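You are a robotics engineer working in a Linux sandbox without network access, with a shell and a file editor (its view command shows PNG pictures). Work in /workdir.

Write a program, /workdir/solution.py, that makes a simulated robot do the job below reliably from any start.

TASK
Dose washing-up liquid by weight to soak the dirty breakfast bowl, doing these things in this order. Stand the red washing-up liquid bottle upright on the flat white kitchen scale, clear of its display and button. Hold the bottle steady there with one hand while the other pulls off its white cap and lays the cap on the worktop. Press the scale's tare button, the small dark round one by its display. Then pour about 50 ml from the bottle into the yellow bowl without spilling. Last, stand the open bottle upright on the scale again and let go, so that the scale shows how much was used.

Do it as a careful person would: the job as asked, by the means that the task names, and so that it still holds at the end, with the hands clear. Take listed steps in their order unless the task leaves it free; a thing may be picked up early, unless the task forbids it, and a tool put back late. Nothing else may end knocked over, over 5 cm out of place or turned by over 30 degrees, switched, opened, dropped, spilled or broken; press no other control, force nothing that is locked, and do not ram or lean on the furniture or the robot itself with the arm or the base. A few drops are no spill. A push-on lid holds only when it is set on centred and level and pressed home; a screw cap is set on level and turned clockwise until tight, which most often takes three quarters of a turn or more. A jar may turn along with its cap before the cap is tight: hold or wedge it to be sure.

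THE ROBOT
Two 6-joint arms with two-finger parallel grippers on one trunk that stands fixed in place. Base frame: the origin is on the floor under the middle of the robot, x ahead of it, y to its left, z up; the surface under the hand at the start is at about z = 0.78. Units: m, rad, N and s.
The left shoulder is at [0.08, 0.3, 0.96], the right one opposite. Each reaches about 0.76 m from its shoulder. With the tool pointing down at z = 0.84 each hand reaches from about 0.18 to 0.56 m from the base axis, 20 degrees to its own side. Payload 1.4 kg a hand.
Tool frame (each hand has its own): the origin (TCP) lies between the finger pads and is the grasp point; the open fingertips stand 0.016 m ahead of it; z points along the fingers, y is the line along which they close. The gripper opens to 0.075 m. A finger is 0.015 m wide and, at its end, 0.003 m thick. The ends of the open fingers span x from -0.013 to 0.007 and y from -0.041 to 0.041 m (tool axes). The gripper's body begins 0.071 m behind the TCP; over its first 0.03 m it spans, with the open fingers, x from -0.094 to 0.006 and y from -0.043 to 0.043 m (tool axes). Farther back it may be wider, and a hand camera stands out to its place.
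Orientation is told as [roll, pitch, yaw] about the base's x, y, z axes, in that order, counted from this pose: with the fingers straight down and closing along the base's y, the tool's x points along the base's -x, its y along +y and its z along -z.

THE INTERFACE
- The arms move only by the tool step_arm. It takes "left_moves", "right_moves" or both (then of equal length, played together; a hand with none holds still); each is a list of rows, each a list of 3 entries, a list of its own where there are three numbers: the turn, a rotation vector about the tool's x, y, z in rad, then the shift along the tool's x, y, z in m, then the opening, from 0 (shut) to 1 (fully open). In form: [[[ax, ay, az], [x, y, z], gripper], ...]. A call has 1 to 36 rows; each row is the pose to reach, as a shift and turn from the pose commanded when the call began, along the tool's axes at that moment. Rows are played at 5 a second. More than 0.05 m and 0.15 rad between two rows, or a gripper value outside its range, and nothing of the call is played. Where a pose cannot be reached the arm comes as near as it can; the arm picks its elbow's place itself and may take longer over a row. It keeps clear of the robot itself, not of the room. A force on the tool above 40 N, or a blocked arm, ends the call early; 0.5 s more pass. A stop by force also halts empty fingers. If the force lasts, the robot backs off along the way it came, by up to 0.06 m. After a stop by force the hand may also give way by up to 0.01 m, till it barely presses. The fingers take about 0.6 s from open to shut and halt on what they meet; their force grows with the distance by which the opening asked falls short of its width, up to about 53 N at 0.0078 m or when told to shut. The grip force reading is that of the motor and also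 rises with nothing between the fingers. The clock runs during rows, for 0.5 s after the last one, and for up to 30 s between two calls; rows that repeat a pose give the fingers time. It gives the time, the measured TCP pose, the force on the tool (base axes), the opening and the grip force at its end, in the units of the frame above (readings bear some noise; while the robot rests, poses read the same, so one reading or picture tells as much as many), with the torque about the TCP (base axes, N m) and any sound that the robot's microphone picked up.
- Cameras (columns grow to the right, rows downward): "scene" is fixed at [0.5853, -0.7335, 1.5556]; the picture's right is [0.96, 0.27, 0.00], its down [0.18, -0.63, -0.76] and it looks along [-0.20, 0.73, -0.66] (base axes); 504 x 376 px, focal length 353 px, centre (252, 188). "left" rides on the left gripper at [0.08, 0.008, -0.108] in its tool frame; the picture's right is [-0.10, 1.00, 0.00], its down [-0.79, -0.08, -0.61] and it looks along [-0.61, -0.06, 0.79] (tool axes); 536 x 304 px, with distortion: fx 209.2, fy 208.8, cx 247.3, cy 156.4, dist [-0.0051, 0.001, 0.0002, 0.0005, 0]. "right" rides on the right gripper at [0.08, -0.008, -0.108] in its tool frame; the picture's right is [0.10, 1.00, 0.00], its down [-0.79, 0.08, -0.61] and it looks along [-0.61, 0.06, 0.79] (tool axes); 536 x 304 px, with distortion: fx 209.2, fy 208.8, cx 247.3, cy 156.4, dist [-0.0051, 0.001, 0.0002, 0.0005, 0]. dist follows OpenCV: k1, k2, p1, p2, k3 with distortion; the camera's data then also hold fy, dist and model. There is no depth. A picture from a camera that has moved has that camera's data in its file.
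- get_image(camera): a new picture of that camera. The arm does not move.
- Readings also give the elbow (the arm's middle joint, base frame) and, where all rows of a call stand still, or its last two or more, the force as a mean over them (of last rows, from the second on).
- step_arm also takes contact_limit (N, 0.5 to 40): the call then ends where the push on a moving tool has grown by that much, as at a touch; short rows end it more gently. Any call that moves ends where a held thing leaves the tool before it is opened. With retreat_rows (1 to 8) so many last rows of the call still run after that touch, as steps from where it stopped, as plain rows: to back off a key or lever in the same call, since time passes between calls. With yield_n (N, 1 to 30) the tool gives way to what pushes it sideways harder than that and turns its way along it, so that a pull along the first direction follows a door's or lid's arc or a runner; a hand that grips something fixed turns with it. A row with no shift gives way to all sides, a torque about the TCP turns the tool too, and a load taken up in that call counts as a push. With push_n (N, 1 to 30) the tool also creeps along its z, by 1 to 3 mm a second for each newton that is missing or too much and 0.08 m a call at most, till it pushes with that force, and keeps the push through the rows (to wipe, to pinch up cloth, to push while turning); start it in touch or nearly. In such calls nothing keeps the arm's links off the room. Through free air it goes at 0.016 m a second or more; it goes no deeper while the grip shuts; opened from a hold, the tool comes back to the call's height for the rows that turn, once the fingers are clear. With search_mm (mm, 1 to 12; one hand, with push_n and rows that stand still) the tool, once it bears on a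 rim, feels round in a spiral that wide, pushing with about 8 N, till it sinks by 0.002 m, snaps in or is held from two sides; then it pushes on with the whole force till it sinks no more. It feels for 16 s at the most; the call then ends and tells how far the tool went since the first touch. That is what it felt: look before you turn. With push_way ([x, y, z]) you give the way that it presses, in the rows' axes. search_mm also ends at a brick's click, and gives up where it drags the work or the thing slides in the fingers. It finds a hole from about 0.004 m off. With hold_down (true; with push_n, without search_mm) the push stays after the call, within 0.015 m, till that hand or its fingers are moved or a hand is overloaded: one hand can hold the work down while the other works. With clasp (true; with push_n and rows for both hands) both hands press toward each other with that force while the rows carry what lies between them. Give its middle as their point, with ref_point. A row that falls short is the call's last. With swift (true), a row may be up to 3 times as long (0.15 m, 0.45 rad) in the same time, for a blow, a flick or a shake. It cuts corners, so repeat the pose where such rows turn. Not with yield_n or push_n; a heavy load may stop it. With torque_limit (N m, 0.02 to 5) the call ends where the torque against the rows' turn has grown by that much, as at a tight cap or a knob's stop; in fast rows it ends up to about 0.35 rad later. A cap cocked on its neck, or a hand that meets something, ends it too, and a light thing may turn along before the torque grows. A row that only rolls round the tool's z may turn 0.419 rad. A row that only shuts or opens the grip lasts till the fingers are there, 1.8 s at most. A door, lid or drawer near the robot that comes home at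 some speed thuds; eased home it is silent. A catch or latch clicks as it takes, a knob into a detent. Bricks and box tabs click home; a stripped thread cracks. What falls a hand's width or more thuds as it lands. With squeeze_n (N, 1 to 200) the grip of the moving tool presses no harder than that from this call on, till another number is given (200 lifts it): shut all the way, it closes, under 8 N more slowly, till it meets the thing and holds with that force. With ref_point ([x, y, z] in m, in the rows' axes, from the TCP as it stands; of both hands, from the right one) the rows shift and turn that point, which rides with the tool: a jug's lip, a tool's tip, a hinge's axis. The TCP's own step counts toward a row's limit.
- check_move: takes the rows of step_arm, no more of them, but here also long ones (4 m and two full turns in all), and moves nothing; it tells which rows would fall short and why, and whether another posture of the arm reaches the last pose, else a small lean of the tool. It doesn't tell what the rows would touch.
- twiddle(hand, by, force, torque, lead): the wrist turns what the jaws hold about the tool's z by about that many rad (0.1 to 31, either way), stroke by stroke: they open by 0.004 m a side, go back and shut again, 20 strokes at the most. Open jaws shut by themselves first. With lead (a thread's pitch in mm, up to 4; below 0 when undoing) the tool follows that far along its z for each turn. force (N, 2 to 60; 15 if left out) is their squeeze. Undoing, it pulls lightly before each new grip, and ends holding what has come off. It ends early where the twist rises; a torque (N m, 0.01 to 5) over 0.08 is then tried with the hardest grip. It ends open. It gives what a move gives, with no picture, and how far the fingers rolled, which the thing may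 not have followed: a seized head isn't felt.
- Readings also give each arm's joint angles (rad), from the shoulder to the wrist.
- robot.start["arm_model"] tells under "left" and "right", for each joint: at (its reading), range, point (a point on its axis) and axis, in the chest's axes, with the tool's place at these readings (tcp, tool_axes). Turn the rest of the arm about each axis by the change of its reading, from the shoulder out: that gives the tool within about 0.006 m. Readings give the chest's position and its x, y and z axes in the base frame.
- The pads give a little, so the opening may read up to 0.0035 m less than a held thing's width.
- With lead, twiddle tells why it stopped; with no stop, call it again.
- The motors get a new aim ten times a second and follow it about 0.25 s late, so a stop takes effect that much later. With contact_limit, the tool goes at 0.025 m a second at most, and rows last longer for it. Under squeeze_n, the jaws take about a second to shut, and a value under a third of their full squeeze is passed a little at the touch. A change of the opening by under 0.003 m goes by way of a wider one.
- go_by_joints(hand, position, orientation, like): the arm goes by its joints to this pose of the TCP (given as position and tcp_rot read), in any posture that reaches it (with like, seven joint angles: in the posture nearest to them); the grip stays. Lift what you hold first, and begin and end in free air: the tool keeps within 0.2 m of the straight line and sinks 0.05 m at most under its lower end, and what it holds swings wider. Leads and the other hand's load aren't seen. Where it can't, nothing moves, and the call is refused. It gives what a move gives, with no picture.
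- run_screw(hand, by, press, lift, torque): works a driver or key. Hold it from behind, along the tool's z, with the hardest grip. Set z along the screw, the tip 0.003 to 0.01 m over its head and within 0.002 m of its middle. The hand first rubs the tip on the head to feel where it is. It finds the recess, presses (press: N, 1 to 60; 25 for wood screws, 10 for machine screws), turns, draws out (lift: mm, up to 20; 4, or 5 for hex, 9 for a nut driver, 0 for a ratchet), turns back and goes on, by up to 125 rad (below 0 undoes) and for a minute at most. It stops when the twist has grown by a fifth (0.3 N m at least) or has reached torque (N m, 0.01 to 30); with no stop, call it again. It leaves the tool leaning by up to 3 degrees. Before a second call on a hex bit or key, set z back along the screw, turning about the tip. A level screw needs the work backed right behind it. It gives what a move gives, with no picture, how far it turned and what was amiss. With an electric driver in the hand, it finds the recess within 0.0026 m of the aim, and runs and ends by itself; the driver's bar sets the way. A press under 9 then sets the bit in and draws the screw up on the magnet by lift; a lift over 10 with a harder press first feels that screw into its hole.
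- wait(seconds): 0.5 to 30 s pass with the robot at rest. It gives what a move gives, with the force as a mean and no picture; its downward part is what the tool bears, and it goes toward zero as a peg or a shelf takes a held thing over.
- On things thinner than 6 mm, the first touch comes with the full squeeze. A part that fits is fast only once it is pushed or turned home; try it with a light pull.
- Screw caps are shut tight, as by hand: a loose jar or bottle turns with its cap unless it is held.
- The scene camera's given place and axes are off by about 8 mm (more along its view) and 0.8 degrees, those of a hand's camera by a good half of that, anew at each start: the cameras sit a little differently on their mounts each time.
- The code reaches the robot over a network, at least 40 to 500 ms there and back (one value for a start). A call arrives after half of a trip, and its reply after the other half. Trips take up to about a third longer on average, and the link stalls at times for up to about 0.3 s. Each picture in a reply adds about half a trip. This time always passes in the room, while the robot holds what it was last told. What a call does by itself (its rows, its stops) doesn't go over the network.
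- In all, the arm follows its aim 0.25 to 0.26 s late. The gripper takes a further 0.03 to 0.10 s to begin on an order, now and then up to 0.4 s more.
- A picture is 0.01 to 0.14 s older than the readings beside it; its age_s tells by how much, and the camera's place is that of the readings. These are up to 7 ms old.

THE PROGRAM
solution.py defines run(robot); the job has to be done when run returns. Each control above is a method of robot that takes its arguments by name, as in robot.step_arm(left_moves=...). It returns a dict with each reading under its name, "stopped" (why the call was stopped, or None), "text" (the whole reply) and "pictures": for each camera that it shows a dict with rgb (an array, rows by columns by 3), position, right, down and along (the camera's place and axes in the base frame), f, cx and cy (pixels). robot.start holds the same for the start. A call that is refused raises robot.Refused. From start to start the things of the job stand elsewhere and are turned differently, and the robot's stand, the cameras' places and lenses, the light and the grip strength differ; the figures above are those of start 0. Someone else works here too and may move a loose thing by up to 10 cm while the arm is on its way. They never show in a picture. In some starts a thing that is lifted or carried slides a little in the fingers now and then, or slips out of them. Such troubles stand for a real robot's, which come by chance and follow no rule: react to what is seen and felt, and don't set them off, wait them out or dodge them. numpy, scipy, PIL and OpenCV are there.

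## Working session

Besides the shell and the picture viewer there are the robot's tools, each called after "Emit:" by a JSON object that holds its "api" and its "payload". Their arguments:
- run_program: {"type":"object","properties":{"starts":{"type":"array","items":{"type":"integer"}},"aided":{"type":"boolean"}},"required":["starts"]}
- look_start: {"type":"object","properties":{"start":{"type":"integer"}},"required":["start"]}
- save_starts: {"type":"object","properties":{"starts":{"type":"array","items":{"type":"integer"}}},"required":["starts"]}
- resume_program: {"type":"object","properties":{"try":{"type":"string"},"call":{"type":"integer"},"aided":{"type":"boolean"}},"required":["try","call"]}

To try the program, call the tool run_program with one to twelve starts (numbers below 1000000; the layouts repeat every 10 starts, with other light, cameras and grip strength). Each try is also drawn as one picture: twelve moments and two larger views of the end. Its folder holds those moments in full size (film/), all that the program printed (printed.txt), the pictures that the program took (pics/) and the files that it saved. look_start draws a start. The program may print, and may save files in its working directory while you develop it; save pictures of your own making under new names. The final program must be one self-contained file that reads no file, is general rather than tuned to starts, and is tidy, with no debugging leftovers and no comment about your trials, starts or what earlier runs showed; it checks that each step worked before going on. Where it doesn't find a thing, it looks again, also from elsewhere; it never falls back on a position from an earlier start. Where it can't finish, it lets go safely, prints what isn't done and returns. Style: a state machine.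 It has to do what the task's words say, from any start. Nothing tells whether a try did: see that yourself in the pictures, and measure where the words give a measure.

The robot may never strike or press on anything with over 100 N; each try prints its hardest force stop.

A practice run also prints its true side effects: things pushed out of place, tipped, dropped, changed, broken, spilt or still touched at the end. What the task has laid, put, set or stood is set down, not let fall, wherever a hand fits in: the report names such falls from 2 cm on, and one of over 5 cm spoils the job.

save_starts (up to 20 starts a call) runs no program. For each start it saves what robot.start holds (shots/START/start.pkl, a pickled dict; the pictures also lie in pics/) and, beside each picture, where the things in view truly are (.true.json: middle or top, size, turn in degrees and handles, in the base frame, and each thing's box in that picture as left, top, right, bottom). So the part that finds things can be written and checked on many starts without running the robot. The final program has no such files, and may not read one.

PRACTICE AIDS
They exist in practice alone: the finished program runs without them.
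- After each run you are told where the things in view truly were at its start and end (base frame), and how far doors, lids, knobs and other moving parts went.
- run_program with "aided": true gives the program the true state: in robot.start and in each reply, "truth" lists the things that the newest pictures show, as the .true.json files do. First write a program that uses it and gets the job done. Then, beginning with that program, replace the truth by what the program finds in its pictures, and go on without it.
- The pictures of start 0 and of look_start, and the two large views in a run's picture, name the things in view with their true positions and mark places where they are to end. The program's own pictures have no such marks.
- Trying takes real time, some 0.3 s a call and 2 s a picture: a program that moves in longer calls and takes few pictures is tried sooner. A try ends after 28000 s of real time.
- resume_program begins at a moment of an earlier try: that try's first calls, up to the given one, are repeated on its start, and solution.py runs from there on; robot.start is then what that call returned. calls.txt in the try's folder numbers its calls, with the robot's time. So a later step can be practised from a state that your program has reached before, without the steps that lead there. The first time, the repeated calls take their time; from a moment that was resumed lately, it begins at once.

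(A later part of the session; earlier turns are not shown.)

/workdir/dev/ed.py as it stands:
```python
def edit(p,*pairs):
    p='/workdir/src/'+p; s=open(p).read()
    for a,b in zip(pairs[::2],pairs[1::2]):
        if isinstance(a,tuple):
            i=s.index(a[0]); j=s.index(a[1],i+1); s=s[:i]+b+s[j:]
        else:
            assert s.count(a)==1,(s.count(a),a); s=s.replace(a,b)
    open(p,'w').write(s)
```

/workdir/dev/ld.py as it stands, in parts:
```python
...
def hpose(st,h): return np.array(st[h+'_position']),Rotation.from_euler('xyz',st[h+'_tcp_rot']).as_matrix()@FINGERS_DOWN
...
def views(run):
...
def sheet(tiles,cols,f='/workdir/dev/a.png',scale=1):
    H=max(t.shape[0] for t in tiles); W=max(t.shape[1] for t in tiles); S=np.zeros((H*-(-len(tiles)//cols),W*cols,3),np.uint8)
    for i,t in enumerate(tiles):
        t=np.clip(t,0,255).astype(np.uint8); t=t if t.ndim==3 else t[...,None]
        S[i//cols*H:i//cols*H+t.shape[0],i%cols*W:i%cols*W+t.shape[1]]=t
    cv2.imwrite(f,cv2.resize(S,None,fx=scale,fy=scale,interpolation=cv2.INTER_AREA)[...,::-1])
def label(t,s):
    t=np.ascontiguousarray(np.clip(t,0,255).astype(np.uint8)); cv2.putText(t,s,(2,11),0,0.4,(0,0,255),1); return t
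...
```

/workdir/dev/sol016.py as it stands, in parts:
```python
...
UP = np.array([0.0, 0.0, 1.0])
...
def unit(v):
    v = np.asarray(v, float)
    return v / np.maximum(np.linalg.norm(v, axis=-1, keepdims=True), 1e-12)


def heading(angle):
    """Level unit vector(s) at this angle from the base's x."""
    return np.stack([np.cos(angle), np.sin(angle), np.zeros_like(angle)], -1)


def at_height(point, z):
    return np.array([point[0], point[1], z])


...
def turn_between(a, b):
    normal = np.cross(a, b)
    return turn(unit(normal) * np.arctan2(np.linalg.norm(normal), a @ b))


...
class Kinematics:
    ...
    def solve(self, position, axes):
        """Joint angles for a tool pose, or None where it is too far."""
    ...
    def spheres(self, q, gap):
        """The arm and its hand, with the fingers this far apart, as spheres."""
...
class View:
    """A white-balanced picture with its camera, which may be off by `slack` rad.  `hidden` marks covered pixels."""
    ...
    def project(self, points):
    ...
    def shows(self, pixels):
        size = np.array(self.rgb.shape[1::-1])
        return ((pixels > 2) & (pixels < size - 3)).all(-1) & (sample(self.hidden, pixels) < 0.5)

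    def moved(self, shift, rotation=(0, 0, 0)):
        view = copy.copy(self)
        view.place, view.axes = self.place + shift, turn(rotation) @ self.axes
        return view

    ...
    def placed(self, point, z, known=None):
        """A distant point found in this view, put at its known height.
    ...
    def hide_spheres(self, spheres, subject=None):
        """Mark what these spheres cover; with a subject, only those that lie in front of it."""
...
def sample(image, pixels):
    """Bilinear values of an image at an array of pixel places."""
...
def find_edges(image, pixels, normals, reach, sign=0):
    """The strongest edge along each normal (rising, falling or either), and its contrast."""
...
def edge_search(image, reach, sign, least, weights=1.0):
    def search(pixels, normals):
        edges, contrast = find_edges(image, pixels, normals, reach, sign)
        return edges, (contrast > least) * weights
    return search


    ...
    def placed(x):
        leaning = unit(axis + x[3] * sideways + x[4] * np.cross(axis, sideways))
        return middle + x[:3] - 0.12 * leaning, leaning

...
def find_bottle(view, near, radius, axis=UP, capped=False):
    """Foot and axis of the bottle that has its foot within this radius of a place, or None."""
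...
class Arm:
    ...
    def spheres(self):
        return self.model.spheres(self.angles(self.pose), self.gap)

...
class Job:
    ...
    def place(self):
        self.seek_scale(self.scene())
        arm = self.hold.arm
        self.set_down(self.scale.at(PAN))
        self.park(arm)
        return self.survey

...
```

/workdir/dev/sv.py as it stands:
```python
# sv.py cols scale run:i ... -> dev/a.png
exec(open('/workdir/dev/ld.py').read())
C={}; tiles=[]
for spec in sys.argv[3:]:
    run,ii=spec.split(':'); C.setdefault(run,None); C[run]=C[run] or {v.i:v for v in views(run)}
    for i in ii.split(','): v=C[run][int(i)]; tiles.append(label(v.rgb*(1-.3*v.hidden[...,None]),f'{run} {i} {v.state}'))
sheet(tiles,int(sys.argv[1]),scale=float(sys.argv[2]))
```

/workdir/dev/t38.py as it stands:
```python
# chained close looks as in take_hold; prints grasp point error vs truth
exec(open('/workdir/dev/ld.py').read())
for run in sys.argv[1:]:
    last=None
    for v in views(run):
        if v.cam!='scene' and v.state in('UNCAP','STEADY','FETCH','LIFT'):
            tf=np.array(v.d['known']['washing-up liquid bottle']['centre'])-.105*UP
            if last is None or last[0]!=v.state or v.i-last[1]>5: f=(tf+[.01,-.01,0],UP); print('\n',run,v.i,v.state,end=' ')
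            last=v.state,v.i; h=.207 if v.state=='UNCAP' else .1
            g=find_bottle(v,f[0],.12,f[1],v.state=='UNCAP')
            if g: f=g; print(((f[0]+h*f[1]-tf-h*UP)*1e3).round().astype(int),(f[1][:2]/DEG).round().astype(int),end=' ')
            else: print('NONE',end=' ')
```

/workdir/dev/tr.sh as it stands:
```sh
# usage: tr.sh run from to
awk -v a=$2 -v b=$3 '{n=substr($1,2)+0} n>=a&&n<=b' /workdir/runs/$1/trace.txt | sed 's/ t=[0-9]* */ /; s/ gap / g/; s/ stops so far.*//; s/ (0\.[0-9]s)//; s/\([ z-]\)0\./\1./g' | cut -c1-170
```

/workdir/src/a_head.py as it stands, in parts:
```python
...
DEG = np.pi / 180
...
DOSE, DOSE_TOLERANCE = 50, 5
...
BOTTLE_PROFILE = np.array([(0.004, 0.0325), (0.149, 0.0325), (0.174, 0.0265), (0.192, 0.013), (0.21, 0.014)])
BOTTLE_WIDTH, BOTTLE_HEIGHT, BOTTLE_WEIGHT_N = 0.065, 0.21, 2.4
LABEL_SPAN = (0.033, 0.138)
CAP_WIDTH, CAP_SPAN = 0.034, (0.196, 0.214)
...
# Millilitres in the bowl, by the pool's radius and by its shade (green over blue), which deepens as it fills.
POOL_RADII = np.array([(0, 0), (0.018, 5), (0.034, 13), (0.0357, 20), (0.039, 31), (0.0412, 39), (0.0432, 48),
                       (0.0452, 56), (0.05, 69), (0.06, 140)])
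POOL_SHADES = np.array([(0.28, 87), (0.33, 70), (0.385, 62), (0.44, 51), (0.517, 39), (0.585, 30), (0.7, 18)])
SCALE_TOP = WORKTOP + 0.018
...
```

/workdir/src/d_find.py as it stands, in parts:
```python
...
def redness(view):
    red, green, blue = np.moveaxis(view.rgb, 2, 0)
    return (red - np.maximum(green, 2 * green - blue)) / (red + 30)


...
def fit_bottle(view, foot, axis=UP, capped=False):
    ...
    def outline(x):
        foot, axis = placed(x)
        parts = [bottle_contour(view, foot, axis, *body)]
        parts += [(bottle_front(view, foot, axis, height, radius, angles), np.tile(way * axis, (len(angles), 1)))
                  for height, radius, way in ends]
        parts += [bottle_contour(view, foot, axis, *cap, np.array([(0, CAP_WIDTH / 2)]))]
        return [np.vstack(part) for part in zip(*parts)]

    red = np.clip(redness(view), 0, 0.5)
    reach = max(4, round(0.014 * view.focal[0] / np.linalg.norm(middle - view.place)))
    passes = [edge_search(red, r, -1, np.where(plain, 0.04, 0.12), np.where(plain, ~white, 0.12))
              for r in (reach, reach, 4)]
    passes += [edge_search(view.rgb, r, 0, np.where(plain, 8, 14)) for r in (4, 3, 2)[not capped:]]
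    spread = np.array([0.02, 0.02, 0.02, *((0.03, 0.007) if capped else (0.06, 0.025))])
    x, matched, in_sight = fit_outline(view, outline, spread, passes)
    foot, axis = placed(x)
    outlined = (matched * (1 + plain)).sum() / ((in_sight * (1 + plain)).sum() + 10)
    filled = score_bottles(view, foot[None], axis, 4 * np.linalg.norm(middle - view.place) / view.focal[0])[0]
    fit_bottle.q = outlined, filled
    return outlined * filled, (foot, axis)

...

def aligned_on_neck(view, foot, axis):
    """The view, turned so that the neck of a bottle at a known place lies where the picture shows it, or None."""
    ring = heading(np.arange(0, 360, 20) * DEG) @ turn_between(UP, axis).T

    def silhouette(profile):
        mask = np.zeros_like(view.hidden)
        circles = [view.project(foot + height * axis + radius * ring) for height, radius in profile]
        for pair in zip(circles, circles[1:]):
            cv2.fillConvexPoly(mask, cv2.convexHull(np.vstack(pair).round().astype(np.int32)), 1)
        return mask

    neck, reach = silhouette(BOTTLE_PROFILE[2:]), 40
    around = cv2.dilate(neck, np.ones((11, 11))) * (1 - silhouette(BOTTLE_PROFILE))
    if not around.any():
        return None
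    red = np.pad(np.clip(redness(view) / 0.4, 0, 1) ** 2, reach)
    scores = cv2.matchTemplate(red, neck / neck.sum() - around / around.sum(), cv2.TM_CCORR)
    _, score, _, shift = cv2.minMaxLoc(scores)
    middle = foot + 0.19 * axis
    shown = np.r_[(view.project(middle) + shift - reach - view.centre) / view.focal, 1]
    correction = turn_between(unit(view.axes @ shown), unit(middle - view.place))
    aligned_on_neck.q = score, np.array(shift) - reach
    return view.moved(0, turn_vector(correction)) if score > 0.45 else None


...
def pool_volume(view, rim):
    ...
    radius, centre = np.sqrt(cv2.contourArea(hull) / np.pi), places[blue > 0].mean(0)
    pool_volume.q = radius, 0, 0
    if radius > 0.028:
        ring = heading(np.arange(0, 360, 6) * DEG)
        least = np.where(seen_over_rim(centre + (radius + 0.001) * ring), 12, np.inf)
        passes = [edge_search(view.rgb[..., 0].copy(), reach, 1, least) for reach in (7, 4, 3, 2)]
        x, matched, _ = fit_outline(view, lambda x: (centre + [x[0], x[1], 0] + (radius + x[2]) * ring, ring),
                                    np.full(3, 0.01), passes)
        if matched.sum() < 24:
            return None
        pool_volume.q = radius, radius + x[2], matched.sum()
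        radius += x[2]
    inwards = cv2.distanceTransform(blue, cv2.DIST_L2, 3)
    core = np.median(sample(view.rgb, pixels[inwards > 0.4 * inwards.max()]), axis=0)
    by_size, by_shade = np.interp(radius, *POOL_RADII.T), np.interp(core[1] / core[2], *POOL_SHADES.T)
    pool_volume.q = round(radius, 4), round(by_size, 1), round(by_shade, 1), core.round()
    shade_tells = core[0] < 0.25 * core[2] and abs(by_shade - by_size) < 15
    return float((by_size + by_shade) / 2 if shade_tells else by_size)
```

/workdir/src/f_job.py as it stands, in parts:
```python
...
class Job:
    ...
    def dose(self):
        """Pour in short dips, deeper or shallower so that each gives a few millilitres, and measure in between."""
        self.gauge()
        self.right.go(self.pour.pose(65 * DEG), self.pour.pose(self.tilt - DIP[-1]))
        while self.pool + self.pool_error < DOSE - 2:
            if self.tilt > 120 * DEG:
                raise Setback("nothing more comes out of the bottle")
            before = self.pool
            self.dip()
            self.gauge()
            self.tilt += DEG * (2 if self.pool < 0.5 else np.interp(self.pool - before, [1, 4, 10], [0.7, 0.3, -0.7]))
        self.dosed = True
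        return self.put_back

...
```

```bash
cd /workdir && python3 - <<'EOF'
import pickle,glob
for r in ('016_start9','016_start22','016_start23'):
    L=pickle.load(open(f'/workdir/runs/{r}/log.pkl','rb'))
    print(r,[(i,L[i]['state']['left_finger_force'],L[i]['state']['left_finger_gap'],L[i]['state']['left_contact_force'][2]) for i in range(18,24)])
for f in sorted(glob.glob('/workdir/runs/00*/log.pkl')):
    L=pickle.load(open(f,'rb')); 
    try: print(f[14:],[(i,c) for i,d in enumerate(L) for c in (d.get('pictures') or {}) if c!='scene' and 'state' in d and .02<d['state'][c+'_finger_gap']<.068 and d['state'][c+'_finger_force']>10])
    except Exception as e: print(f,e)
EOF
sh dev/tr.sh 016_start22 19 32
```

```text
016_start9 [(18, 0.0, 0.0748, 3.1), (19, 0.1, 0.0748, 2.2), (20, 60.4, 0.0632, 1.9), (21, 59.6, 0.064, -8.0), (22, 59.6, 0.064, -8.0), (23, 59.9, 0.0639, -2.7)]
016_start22 [(18, 0.2, 0.0749, 0.0), (19, 53.0, 0.0644, 2.9), (20, 53.2, 0.0644, -4.6), (21, 53.2, 0.0644, -4.6), (22, 52.4, 0.0644, -1.8), (23, 53.0, 0.0644, 0.9)]
016_start23 [(18, 50.9, 0.064, 1.0), (19, 51.2, 0.064, -7.8), (20, 51.2, 0.064, -7.8), (21, 51.1, 0.064, -2.7), (22, 50.9, 0.064, -0.6), (23, 51.2, 0.064, -0.4)]
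002_start4/log.pkl []
003_start4/log.pkl [(22, 'left'), (28, 'left'), (32, 'left'), (45, 'left'), (65, 'left'), (67, 'right'), (77, 'right'), (78, 'left')]
004_start4/log.pkl [(0, 'right'), (11, 'right')]
005_start14/log.pkl [(57, 'right'), (59, 'right'), (62, 'right')]
006_start14/log.pkl []
007_start14/log.pkl [(31, 'right'), (39, 'right'), (55, 'right')]
008_start14/log.pkl [(0, 'right')]
009_start14/log.pkl [(0, 'right')]
#19 l 1r .435 .320 .886 cmd 1 -1 -1 g64.4 | B .436 .318 .885 0d z.78 
#20 l 5r .434 .319 .936 cmd 8 2 21 g64.4 | B .426 .318 .895 4d z.788 
#20 == PLACE | B .426 .318 .895 4d z.788
#21 find_scale .646 -.069 .800 rot 0 0 0 q .8584
#22 l 17r .590 .036 .950 cmd 8 -4 21 g64.4 | B .582 .037 .909 2d z.802 
#23 l 2r .595 .034 .945 cmd 5 -3 6 g64.4 | B .588 .034 .904 1d z.798 
#24 l 2r .595 .034 .944 cmd 0 -1 -9 g64.4 | B .589 .033 .904 1d z.798 
#25 l 2r .596 .033 .943 cmd -4 1 -22 g64.4 | B .589 .033 .904 1d z.798 
#26 l 2r .598 .032 .943 cmd -6 2 -29 g64.4 | B .592 .032 .903 1d z.798 
#27 l 2r .600 .031 .942 cmd -8 3 -36 g64.4 | B .594 .031 .903 0d z.798 
#28 l 2r .602 .030 .942 cmd -10 4 -42 g64.4 | B .596 .030 .903 0d z.798 
#29 l 2r .603 .029 .942 cmd -11 5 -49 g64.4 | B .597 .029 .903 0d z.798 
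#30 l 2r .605 .028 .941 cmd -13 6 -56 g64.6 | B .599 .028 .903 0d z.798 
#31 l 4r .606 .029 .944 cmd -1 -1 -3 g64.6 | B .599 .028 .903 0d z.798 
#32 l 1r .605 .028 .944 cmd -0 -0 -2 g74.9 | B .599 .028 .903 0d z.798 
```

```bash
cd /workdir && python3 - <<'EOF'
exec(open('/workdir/dev/ld.py').read())
T=[]
for r,I in (('003_start4',[(22,'left'),(28,'left'),(45,'left')]),('007_start14',[(31,'right'),(39,'right'),(55,'right')])):
    L=pickle.load(open(f'/workdir/runs/{r}/log.pkl','rb'))
    for i,c in I: T.append(label(L[i]['pictures'][c]['rgb'],f'{r} {i}'))
sheet(T,3)
EOF
```

```text
(no output)
```

View /workdir/dev/a.png

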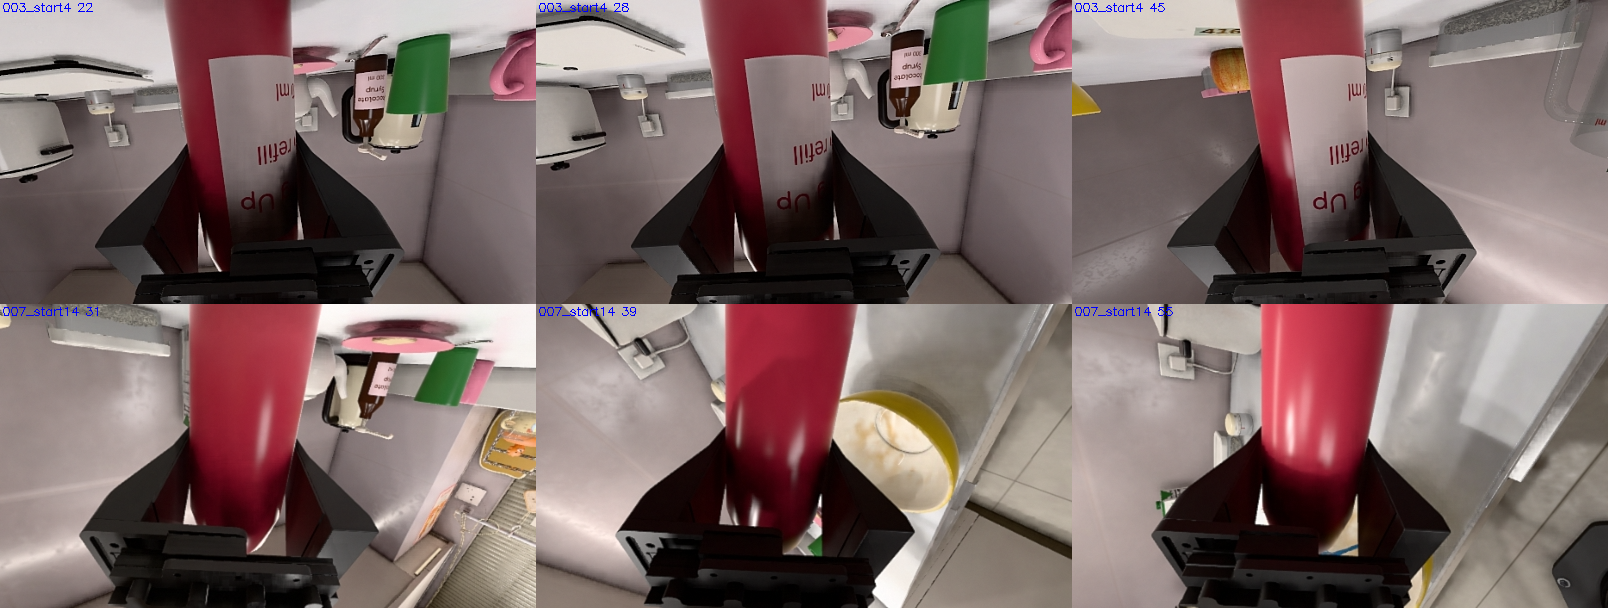

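```bash
cd /workdir && cat > dev/t39.py <<'EOF'
# held bottle in scene views
exec(open('/workdir/dev/ld.py').read())
S=[]
for run in sorted(os.path.basename(r) for a in sys.argv[1:] for r in glob.glob('/workdir/runs/'+a+'*')):
    err=None; n=0
    for v in views(run):
        if v.cam!='scene': continue
        st=v.d['state']; o=v.d['known']['washing-up liquid bottle']; tf=np.array(o['centre'])-.105*UP
        H=[h for h in KIN if abs(st[h+'_finger_gap']-.064)<.003 and st[h+'_finger_force']>10]
        if not H:
            f=find_bottle(v,tf,.1)
            if f: err=tf-v.placed(f[0]+.1*(f[1]-UP),tf[2])
            continue
        n+=1
        if n>3: break
        v=v.moved(err); v.hidden[:]=0; p=hpose(st,H[0])[0]
        for h in KIN: v.hide_spheres(KIN[h].spheres(KIN[h].solve(*hpose(st,h)),st[h+'_finger_gap']),p)
        v.d=None; S.append((v.__dict__,p,tf,H[0]))
pickle.dump(S,open('/tmp/S.pkl','wb'))
EOF
python3 dev/t39.py 012 016; cat > dev/t40.py <<'EOF'
exec(open('/workdir/dev/ld.py').read())
T=[]
for d,p,tf,h in pickle.load(open('/tmp/S.pkl','rb')):
    v=View.__new__(View); v.__dict__=d
    near=at_height(p,p[2]-.108)
    f=find_bottle(v,near,.07); s='None'
    if f:
        m=f[0]+.13*f[1]; sight=m-v.place; k=(p-v.place)[:2]@sight[:2]/(sight[:2]@sight[:2]); z=v.place[2]+k*sight[2]-.13
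        s='%+.0f'%((z-tf[2])*1e3)
    print(v.run[:3]+v.run[9:],v.i,h[0],s,end=' | ')
    c=v.project(p).astype(int); img=np.pad(v.rgb*(1-.35*v.hidden[...,None]*np.array([1,0,1])),((60,60),(60,60),(0,0)))[c[1]+10:c[1]+110,c[0]+20:c[0]+100]
    T.append(label(cv2.resize(img,None,fx=2,fy=2),f'{v.run[9:]}:{v.i} {s}'))
sheet(T,11)
EOF
python3 dev/t40.py
```

```text
0120 21 l -1 | 0120 66 l +3 | 0120 113 r -5 | 0121 27 l -3 | 0121 55 r -0 | 0121 94 r +1 | 0122 20 l -2 | 0122 62 l -3 | 0122 109 r -3 | 0123 21 l -1 | 0123 105 l None | 0123 153 r -6 | 0125 19 l +1 | 0125 62 l -5 | 0125 110 r -8 | 0126 22 l -2 | 0126 49 l +0 | 0126 88 l +5 | 0161 24 l None | 0161 75 l None | 0161 122 r +3 | 01620 22 l -2 | 01620 65 l +1 | 01620 112 r -6 | 01622 21 l -8 | 01622 66 l None | 01622 115 r +4 | 01623 20 l None | 01623 67 l None | 01623 118 r +1 | 01625 21 l None | 01625 64 l -0 | 01625 114 r -4 | 0164 21 l +0 | 0164 65 l None | 0166 20 l None | 0166 64 l None | 0166 114 r -2 | 0167 22 l -13 | 0167 71 l None | 0167 121 r +2 | 0168 21 l None | 0168 68 l None | 0169 22 l +1 | 0169 52 l +5 | 0169 99 l +6 | 
```

View /workdir/dev/a.png

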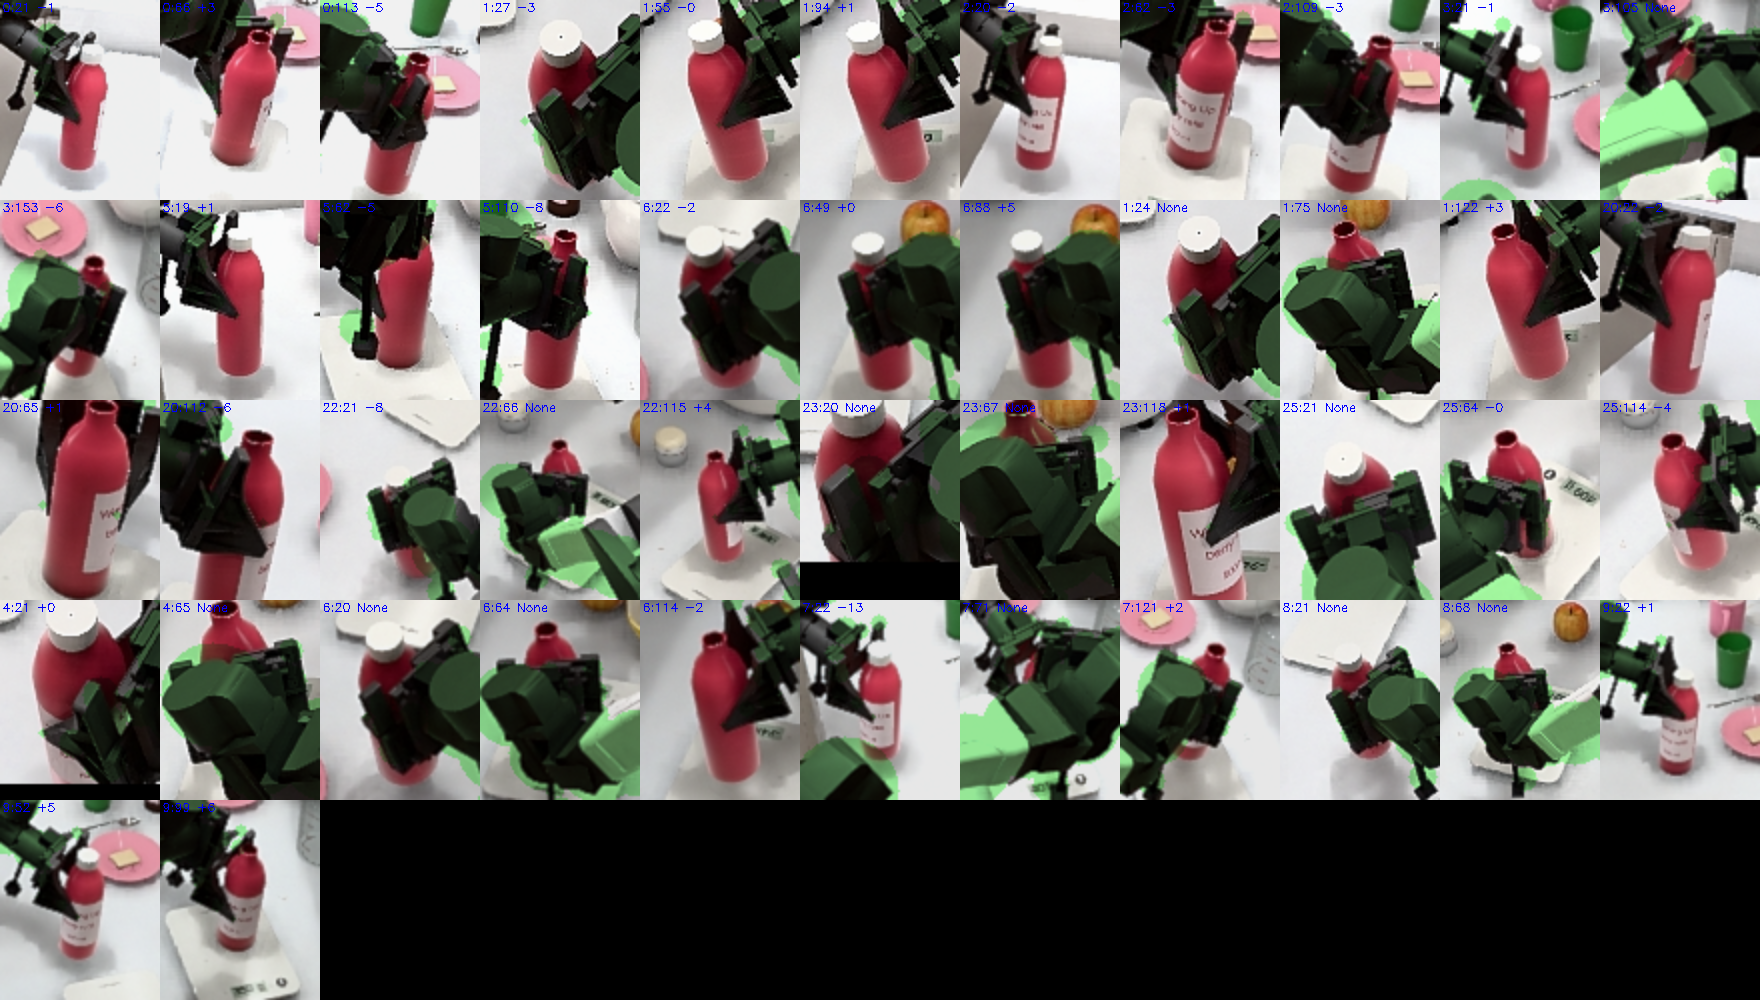

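```bash
cd /workdir; sh dev/tr.sh 016_start9 179 187 | grep -v ' r '; sh dev/tr.sh 016_start9 213 221 | grep -v ' r '; sh dev/tr.sh 016_start9 259 264 | grep -v ' r '; sh dev/tr.sh 016_start9 290 306 | grep -v ' r '; python3 dev/sv.py 3 1 016_start9:181,187,260,221,301,306
```

```text
#180 aligned_on_neck  q .6919 -6 0
#180 find_bowl .492 -.332 .851 
#180 pool_volume 10.7 q .0293 10.7000 18 69 123 154
#180 DIP 95.84
#182 aligned_on_neck  q .6912 -7 -1
#182 find_bowl .492 -.331 .850 
#182 pool_volume None q .0301 0 0
#184 aligned_on_neck  q .6901 -6 0
#184 find_bowl .492 -.332 .851 
#184 pool_volume None q .0300 0 0
#186 aligned_on_neck  q .6909 -6 0
#186 find_bowl .492 -.333 .851 
#186 pool_volume None q .0300 0 0
#187 SETBACK the bowl cannot be seen under the bottle
#187 == RECOVER | B .456 -.421 .923 86d z.872 C .500 -.133 .789 0d
#215 find_bottle .682 -.102 .910 lean -1.3 1.7 q .8812 .8868
#217 find_bottle .688 -.097 .913 lean -1.4 1.4 q .2529 .5485
#221 find_bottle None q .6429 .3808 (1.1s)
#221 SETBACK the bottle is not where it was
#221 == RECOVER | B .680 -.103 .903 0d z.798 C .500 -.133 .789 0d
#259 aligned_on_neck  q .7836 -8 -4
#259 find_bowl .493 -.328 .849 
#259 pool_volume None q .0300 0 0
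#261 aligned_on_neck  q .7951 -8 -3
#261 find_bowl .493 -.329 .849 
#261 pool_volume None q .0301 0 0
#263 aligned_on_neck  q .7936 -8 -3
#263 find_bowl .493 -.329 .849 
#263 pool_volume None q .0301 0 0
#264 SETBACK the bowl cannot be seen under the bottle
#264 == RECOVER | B .455 -.416 .963 57d z.869 C .500 -.133 .789 0d
#292 find_bottle .688 -.100 .911 lean -1.0 1.7 q .8544 .8918
#294 find_bottle .693 -.096 .913 lean -1.1 1.6 q .7876 .5311
#297 find_bottle .690 -.097 .913 lean -1.1 .4 q .6765 .4812 (1.2s)
#300 find_bottle .684 -.098 .909 lean -1.6 .3 q .1412 .0807 (1.2s)
#304 find_bottle .691 -.099 .916 lean -.4 .9 q .6714 .9312
#306 find_bottle .684 -.102 .909 lean -.1 .7 q .7197 .5885 (1.1s)
#306 SETBACK the pictures do not agree on where the bottle is
#306 == RECOVER | B .687 -.102 .903 0d z.798 C .500 -.133 .789 0dTraceback (most recent call last):
  File "/workdir/dev/sv.py", line 6, in <module>
    for i in ii.split(','): v=C[run][int(i)]; tiles.append(label(v.rgb*(1-.3*v.hidden[...,None]),f'{run} {i} {v.state}'))
                              ~~~~~~^^^^^^^^
KeyError: 181
```

View /workdir/dev/a.png

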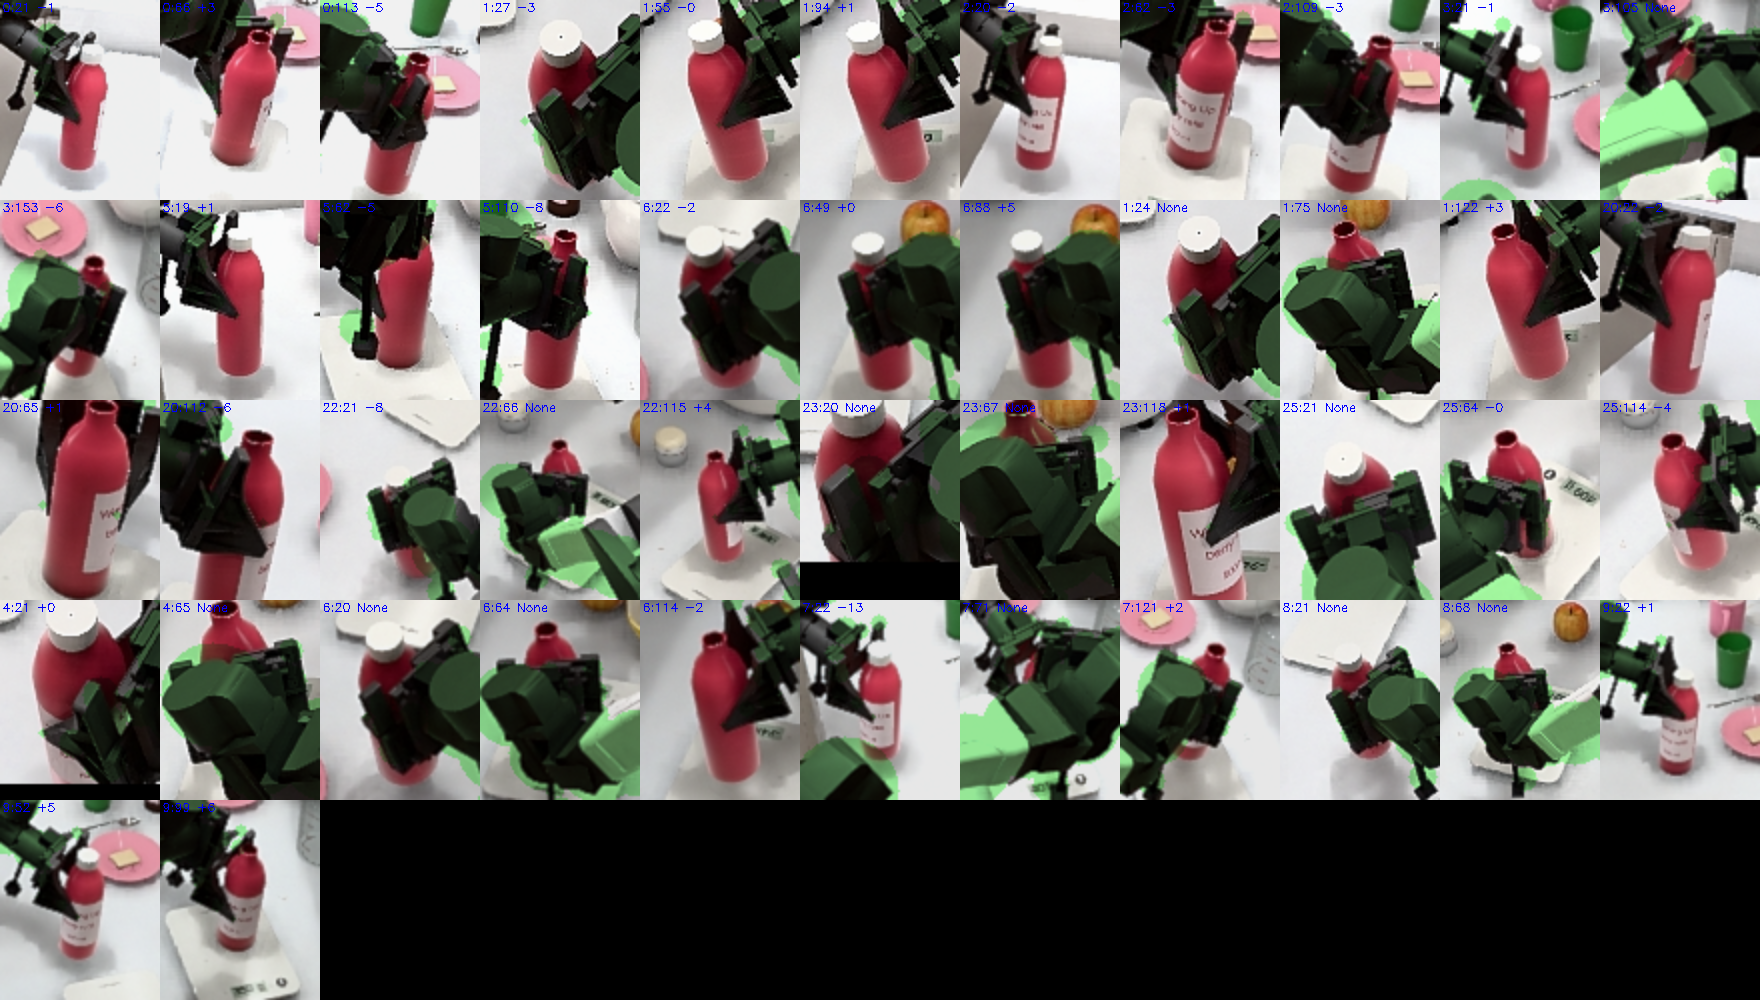

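```bash
cd /workdir && python3 dev/sv.py 2 1 016_start9:182,355,221,304; sh dev/tr.sh 016_start9 344 356 | grep pool; for s in 1 6 7 20 22 23 25; do echo $s $(grep -E 'pool_volume' runs/016_start$s/trace.txt | awk '{print $4}' | tr '\n' ' ') '|' $(grep DIP runs/016_start$s/trace.txt | tail -1 | awk '{print $4}') $(grep pool_volume runs/016_start$s/trace.txt | tail -1 | cut -d q -f2); done
```

```text
#344 pool_volume None q .0298 0 0
#346 pool_volume None q .0298 0 0
#348 pool_volume 11.2 q .0303 11.2000 18 59 114 148
#351 pool_volume None q .0299 0 0
#353 pool_volume None q .0299 0 0
#355 pool_volume None q .0298 0 0
1 0.0 0.0 0.0 0.0 0.0 0.0 0.0 0.0 6.0 6.1 12.6 12.5 14.2 20.0 25.0 29.6 32.6 36.6 42.6 44.3 43.6 44.0 44.3 46.3 48.2 | 100.17 0.0422 43.4000 53.1000 0 63 147 (0.0s)
6 0.0 0.0 0.0 0.0 0.0 0.0 0.0 2.6 3.3 8.2 8.2 8.2 17.2 18.6 20.1 30.0 40.4 40.3 41.7 45.9 49.1 46.4 49.5 49.3 49.7 51.5 53.7 55.8 | 95.08 0.0451 55.8000 18 53 67 96 (0.0s)
7 0.0 0.0 0.0 0.0 0.0 0.0 0.0 0.0 3.8 4.2 4.4 9.7 12.9 12.7 16.9 20.7 27.3 36.6 37.4 39.0 43.4 48.6 47.2 49.9 53.0 56.4 | 95.33 0.0453 56.4000 18 62 77 110 (0.0s)
20 0.0 0.0 0.0 0.0 0.0 0.0 0.0 0.0 4.3 4.4 5.4 12.8 15.9 19.4 23.5 29.9 33.0 37.3 43.5 45.2 48.9 | 97.57 0.0427 45.6000 52.3000 1 42 96 (0.0s)
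22 0.0 0.0 0.0 0.0 0.0 0.0 0.0 0.0 0.0 4.7 5.2 12.7 12.7 13.6 22.8 24.3 31.9 33.5 40.4 44.9 45.8 50.1 | 99.14 0.0432 48.1000 52.1000 2 62 143 (0.0s)
23 0.0 0.0 0.0 0.0 0.0 0.0 0.0 2.2 3.5 4.8 9.8 10.4 10.2 21.3 25.7 26.6 32.2 36.6 40.6 43.3 45.9 51.5 | 97.16 0.0443 52.3000 50.6000 1 60 136 (0.0s)
25 0.0 0.0 0.0 0.0 0.0 0.0 0.0 0.0 4.4 4.6 6.1 12.6 13.8 17.1 26.8 29.3 30.6 37.2 37.7 43.9 45.8 58.4 | 98.11 0.0461 58.4000 20.6000 64 78 116 (0.0s)
```

View /workdir/dev/a.png

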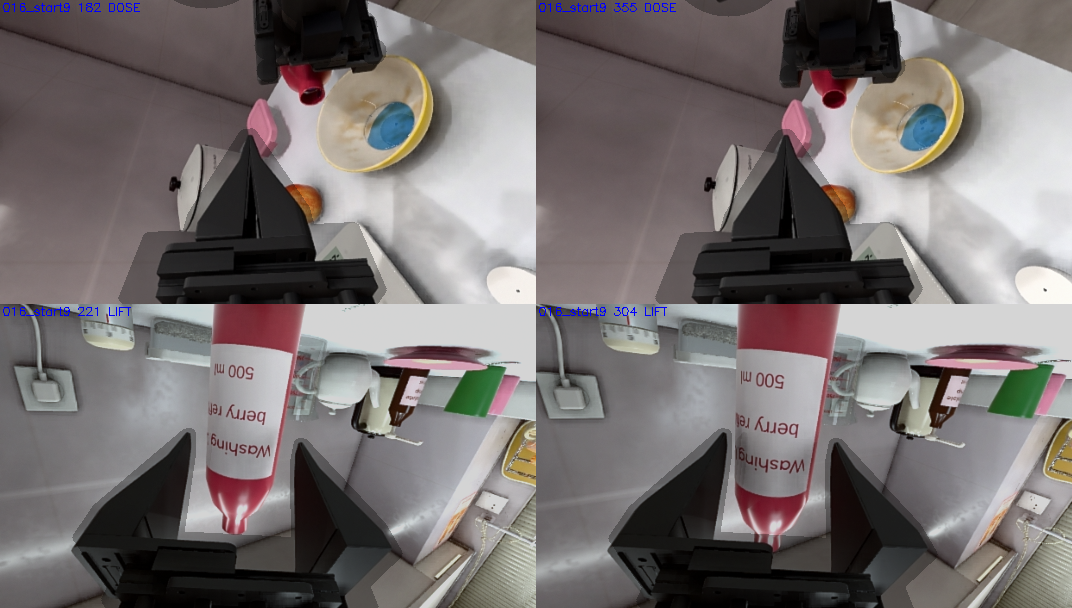

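```bash
cd /workdir && for s in 6 7; do grep -E 'pool_volume|read_display' runs/016_start$s/trace.txt | tail -21 | cut -d' ' -f1,4- | sed 's/ (.*//; s/pool_volume//; s/000 / /g' | tr '\n' '|'; echo; done; python3 dev/t27.py 016_start9:221 016_start9:300 016_start9:294
```

```text
#144   8.2 q 0.0245 8.2 18 42 88 121|#146   17.2 q 0.0347 15.9 18.5 26 86 123|#148   18.6 q 0.0347 15.7 21.4 20 80 120|#150   20.1 q 0.0347 15.8 24.3 19 84 131|#152   30.0 q 0.0386 29.7 30.4 7 75 129|#155   40.4 q 0.0415 40.4 18 71 85 109|#158   40.3 q 0.0415 40.3 18 62 74 96|#161   41.7 q 0.0418 41.7 18 68 82 106|#164   45.9 q 0.0427 45.9 18 63 76 101|#167   49.1 q 0.0435 49.1 18 62 75 103|#190  read_display -42 q 0.7720 -47 0.7930 -43 0.8220 -42|#192  read_display -42 q 0.7950 -47 0.8090 -43 0.8410 -42|#212   46.4 q 0.0429 46.4 18 73 88 119|#216   49.5 q 0.0436 49.5 18 58 71 97|#220   49.3 q 0.0435 49.3 18 63 77 105|#223   49.7 q 0.0436 49.7 18 58 71 97|#226   51.5 q 0.0441 51.5 18 53 66 92|#229   53.7 q 0.0446 53.7 18 58 73 103|#232   55.8 q 0.0451 55.8 18 53 67 96|#255  read_display -49 q 0.8190 -40 0.8230 -48 0.8550 -49|#257  read_display -49 q 0.8240 -40 0.8330 -48 0.8620 -49|
#146   4.2 q 0.0153 4.2 18 104 141 159|#148   4.4 q 0.0157 4.4 18 76 116 137|#150   9.7 q 0.0273 9.7 18 78 129 157|#152   12.9 q 0.0339 12.9 18 72 120 150|#154   12.7 q 0.0333 12.7 18 53 112 149|#156   16.9 q 0.0345 15 18.8 36 111 160|#158   20.7 q 0.0348 16.3 25 19 93 146|#160   27.3 q 0.0374 25.7 28.9 13 88 147|#163   36.6 q 0.0405 36.6 18 77 91 114|#166   37.4 q 0.0408 37.4 18 81 96 118|#169   39.0 q 0.0412 39 18 72 86 109|#172   43.4 q 0.0422 43.4 18 73 87 112|#175   48.6 q 0.0433 48.6 18 63 76 101|#197  read_display -43 q 0.8020 -13 0.8150 -48 0.8480 -43|#199  read_display -43 q 0.8100 -45 0.8290 -48 0.8640 -43|#219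   47.2 q 0.0430 47.2 18 73 88 118|#223   49.9 q 0.0437 49.9 18 70 85 116|#226   53.0 q 0.0445 53 18 60 74 103|#229   56.4 q 0.0453 56.4 18 62 77 110|#252  read_display -53 q 0.8310 -58 0.8360 -63 0.8620 -53|#254  read_display -53 q 0.8420 -58 0.8470 -63 0.8740 -53|
016_start9:221 [0.71 0.42] [0.0062 0.004  0.0131]
016_start9:300 [0.69 0.68] [-0.001   0.0024  0.0064]
016_start9:294 [0.81 0.6 ] [0.0084 0.0029 0.01  ]
```

View /workdir/dev/a.png

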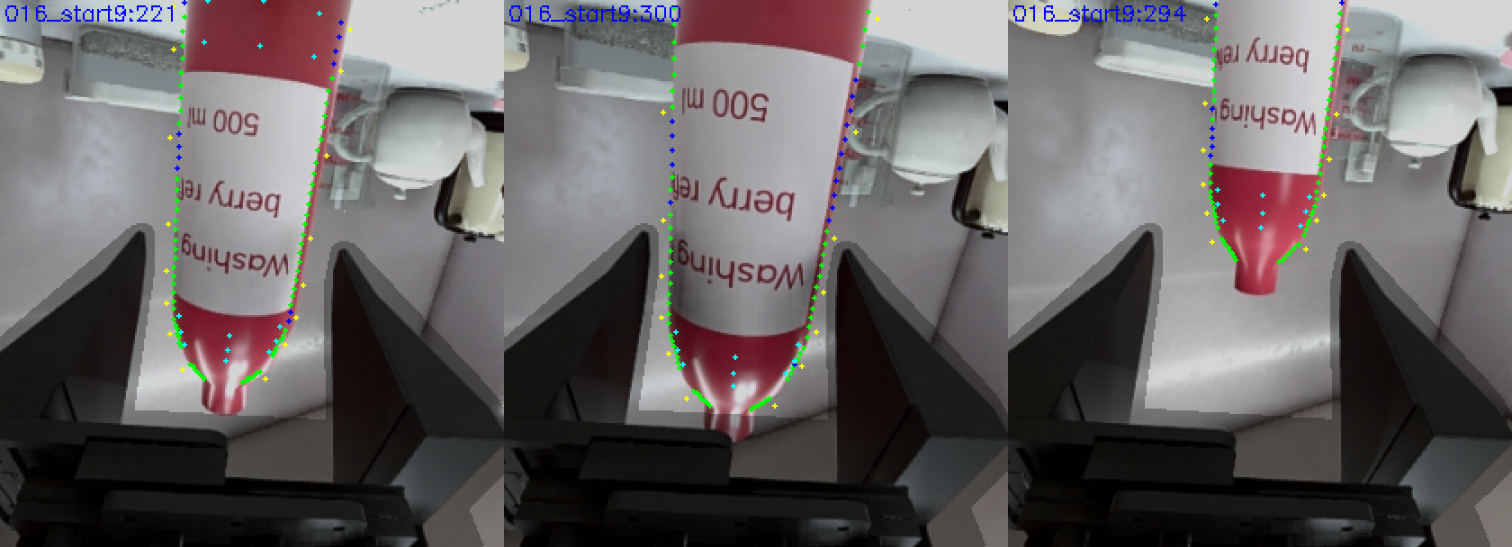

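```bash
cd /workdir && cat > /tmp/e1.py <<'EOF'
exec(open('/workdir/dev/ed.py').read())
edit('a_head.py',('POOL_RADII =','POOL_SHADES ='),'''POOL_RADII = np.array([(0, 0), (0.018, 5), (0.034, 13), (0.041, 35), (0.0434, 43), (0.049, 66), (0.06, 140)])
''','(0.7, 18)])','(0.7, 18), (0.85, 0)])')
edit('d_find.py','''    red = np.clip(redness(view), 0, 0.5)
''','''    def outer_search(reach):
        def search(pixels, normals):
            edges, contrast = find_edges(view.rgb, pixels, normals, reach)
            label_ends = sample(red, edges + 1.5 * normals) > sample(red, edges - 1.5 * normals) + 0.1
            return edges, np.where(plain, contrast > 8, (contrast > 14) & ~label_ends)
        return search

    red = np.clip(redness(view), 0, 0.5)
''','''[edge_search(view.rgb, r, 0, np.where(plain, 8, 14)) for r in (4, 3, 2)[not capped:]]''','''[outer_search(r) for r in ((4, 3, 2) if capped else (3, 2))]''',
('        if matched.sum() < 24:','    inwards ='),'''        radius += x[2] * (matched.sum() >= 24)
''',('    shade_tells =','\n    return float((by_size'),'''    mirrors_room = core[0] > 0.25 * core[2]''',
'float((by_size + by_shade) / 2 if shade_tells else by_size)','float(by_size if mirrors_room else np.clip(by_shade, by_size, by_size + 18))',
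('def aligned_on_neck','    if not around.any'),'''def silhouette(view, foot, axis, profile):
    """A mask of the pixels that a round thing with these heights and radii covers."""
    ring = heading(np.arange(0, 360, 20) * DEG) @ turn_between(UP, axis).T
    circles = [view.project(foot + height * axis + radius * ring) for height, radius in profile]
    mask = np.zeros_like(view.hidden)
    for pair in zip(circles, circles[1:]):
        cv2.fillConvexPoly(mask, cv2.convexHull(np.vstack(pair).round().astype(np.int32)), 1)
    return mask


def bottle_sag(view, foot, axis, capped):
    """How far down along its axis a partly hidden bottle lies from where it is expected; None where too little shows."""
    def agreement(place):
        covered = silhouette(view, place, axis, BOTTLE_PROFILE)
        blank = silhouette(view, place, axis, [(height, CAP_WIDTH / 2) for height in CAP_SPAN]) * capped
        shoulder = silhouette(view, place, axis, BOTTLE_PROFILE[1:])
        label = silhouette(view, place, axis, [(height, BOTTLE_WIDTH / 2) for height in LABEL_SPAN]) * (1 - shoulder)
        return (covered * (1 - blank) * np.maximum(evidence, label - 1)).sum()

    evidence = np.clip(redness(view) / 0.17 - 1, -1, 1) * (view.rgb.max(2) > 50)
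    evidence = np.maximum(evidence, view.hidden - 1)
    sideways, sags = unit(np.cross(axis, view.place - foot)), np.arange(-0.04, 0.085, 0.005)
    scores = np.array([max(agreement(foot - sag * axis + aside * sideways) for aside in np.arange(-0.024, 0.025, 0.006))
                       for sag in sags])
    square_centimetre = (0.01 * view.focal[0] / np.linalg.norm(foot - view.place)) ** 2
    likely = sags[scores > scores.max() - square_centimetre]
    return likely.mean() if np.ptp(likely) < 0.028 else None


def aligned_on_neck(view, foot, axis):
    """The view, turned so that the neck of a bottle at a known place lies where the picture shows it, or None."""
    neck, reach = silhouette(view, foot, axis, BOTTLE_PROFILE[2:]), 40
    around = cv2.dilate(neck, np.ones((11, 11))) * (1 - silhouette(view, foot, axis, BOTTLE_PROFILE))
''')
edit('d_find.py','mirrors_room = ','dull = ','if mirrors_room','if dull')
edit('f_job.py','< DOSE - 2:','< DOSE - 3:')
EOF
python3 /tmp/e1.py; cat > dev/t41.py <<'EOF'
exec(open('/workdir/dev/ld.py').read())
for d,p,tf,h in pickle.load(open('/tmp/S.pkl','rb')):
    v=View.__new__(View); v.__dict__=d
    near=at_height(p,p[2]-.108); t=time.time()
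    s=bottle_sag(v,near,UP,v.i<56 or v.run in('012_start1','012_start6'))
    print(v.run[:3]+v.run[9:],v.i,h[0],'None' if s is None else '%+.0f'%(s*1e3),'(%+.0f)'%((near-tf)[2]*1e3),end=' | ')
print(time.time()-t)
EOF
python3 dev/t41.py & python3 dev/t38.py 016_start9 | cut -c1-170 | head -12; wait
```

```text
0120 21 l +10 (+10) | 0120 66 l -18 (-11) | 0120 113 r +35 (+26) | 0121 27 l +2 (+2) | 0121 55 r -0 (+1) | 0121 94 r +2 (+1) | 0122 20 l +2 (+0) | 0122 62 l -20 (-21) | 0122 109 r +15 (+12) | 0123 21 l +10 (+9) | 0123 105 l -30 (-11) | 0123 153 r +22 (+18) | 0125 19 l -3 (-1) | 0125 62 l -23 (-26) | 0125 110 r +7 (-3) | 0126 22 l +2 (+11) | 0126 49 l +12 (+15) | 0126 88 l +10 (+14) | 0161 24 l -3 (-3) | 0161 75 l -18 (-19) | 0161 122 r -5 (-2) | 01620 22 l +10 (+8) | 01620 65 l -13 (-9) | 01620 112 r +35 (+26) | 01622 21 l +50 (+38) | 01622 66 l -20 (-24) | 01622 115 r +2 (+8) | 01623 20 l +5 (+7) | 01623 67 l -5 (-11) | 01623 118 r +10 (+13) | 01625 21 l +5 (-4) | 01625 64 l -20 (-22) | 01625 114 r -3 (-9) | 0164 21 l -3 (-1) | 0164 65 l -20 (-22) | 0166 20 l -3 (+5) | 0166 64 l -15 (-11) | 0166 114 r +5 (+1) | 0167 22 l -0 (-11) | 0167 71 l -28 (-28) | 0167 121 r +2 (-4) | 0168 21 l -3 (+3) | 0168 68 l -13 (-17) | 0169 22 l +42 (+45) | 0169 52 l +2 (+6) | 0169 99 l -20 (-14) | 0.3540060520172119

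 016_start9 9 FETCH [0 7 4] [-1 -4] [0 3 3] [ 0 -4] [-1  2 -2] [-3 -3] [-2  1 -3] [-3 -3] 
 016_start9 38 FETCH [7 5 7] [-2 -3] [4 3 4] [-2 -3] [ 0 -3  5] [-3 -2] [-1 -2  4] [-3 -2] 
 016_start9 67 STEADY [5 1 8] [-2 -2] [ 2 -2  8] [-2 -3] [-2 -5  7] [-4 -1] [-2 -5  8] [-3 -2] 
 016_start9 83 UNCAP [ 0 -3  3] [-1  1] [-1  3  3] [-1  1] [-1  3  5] [-1  1] [-1  4  5] [-1  2] 
 016_start9 138 LIFT [3 1 7] [-1  2] [2 3 7] [-1  1] [-1  3  5] [-2  0] [-2  3  3] [-2 -1] 
 016_start9 215 LIFT [3 1 7] [-1  1] [4 4 8] [-1  1] [-1  3  8] [-1  1] 
 016_start9 237 LIFT [2 1 7] [-1  2] [3 4 8] [-1  1] [-3  2  6] [0 1] [-2  3  6] [-1  0] [-1  1  4] [-2  0] 
 016_start9 292 LIFT [2 2 8] [-1  2] [1 3 7] [0 1] [-1  4  6] [-1  0] [-3  3  5] [-2  0] [-1  1  5] [-2 -1] [-2  1  8] [-1  1] 
 016_start9 322 LIFT [2 2 7] [-2  1] [0 3 6] [0 1] [-2  4  6] [-1  0] [-1  6  4] [-3 -2] [-3  4  8] [-1  1] 
 016_start9 373 FETCH [ 2 -3  8] [-1  2] [ 3 -1  7] [0 1] [-4  2  5] [0 0] [-2  1  8] [-1  1] [-1  0  6] [-2 -1] [-2 -1  7] [-2  0] 
 016_start9 419 LIFT [ 0 -1  7] [-1  1] [-1  2  6] [0 1] [-1  3  6] [-1  0] [-3  2  3] [-2  0] [1 3 9] [0 1] [-3  0  3] [-2  0] 
```

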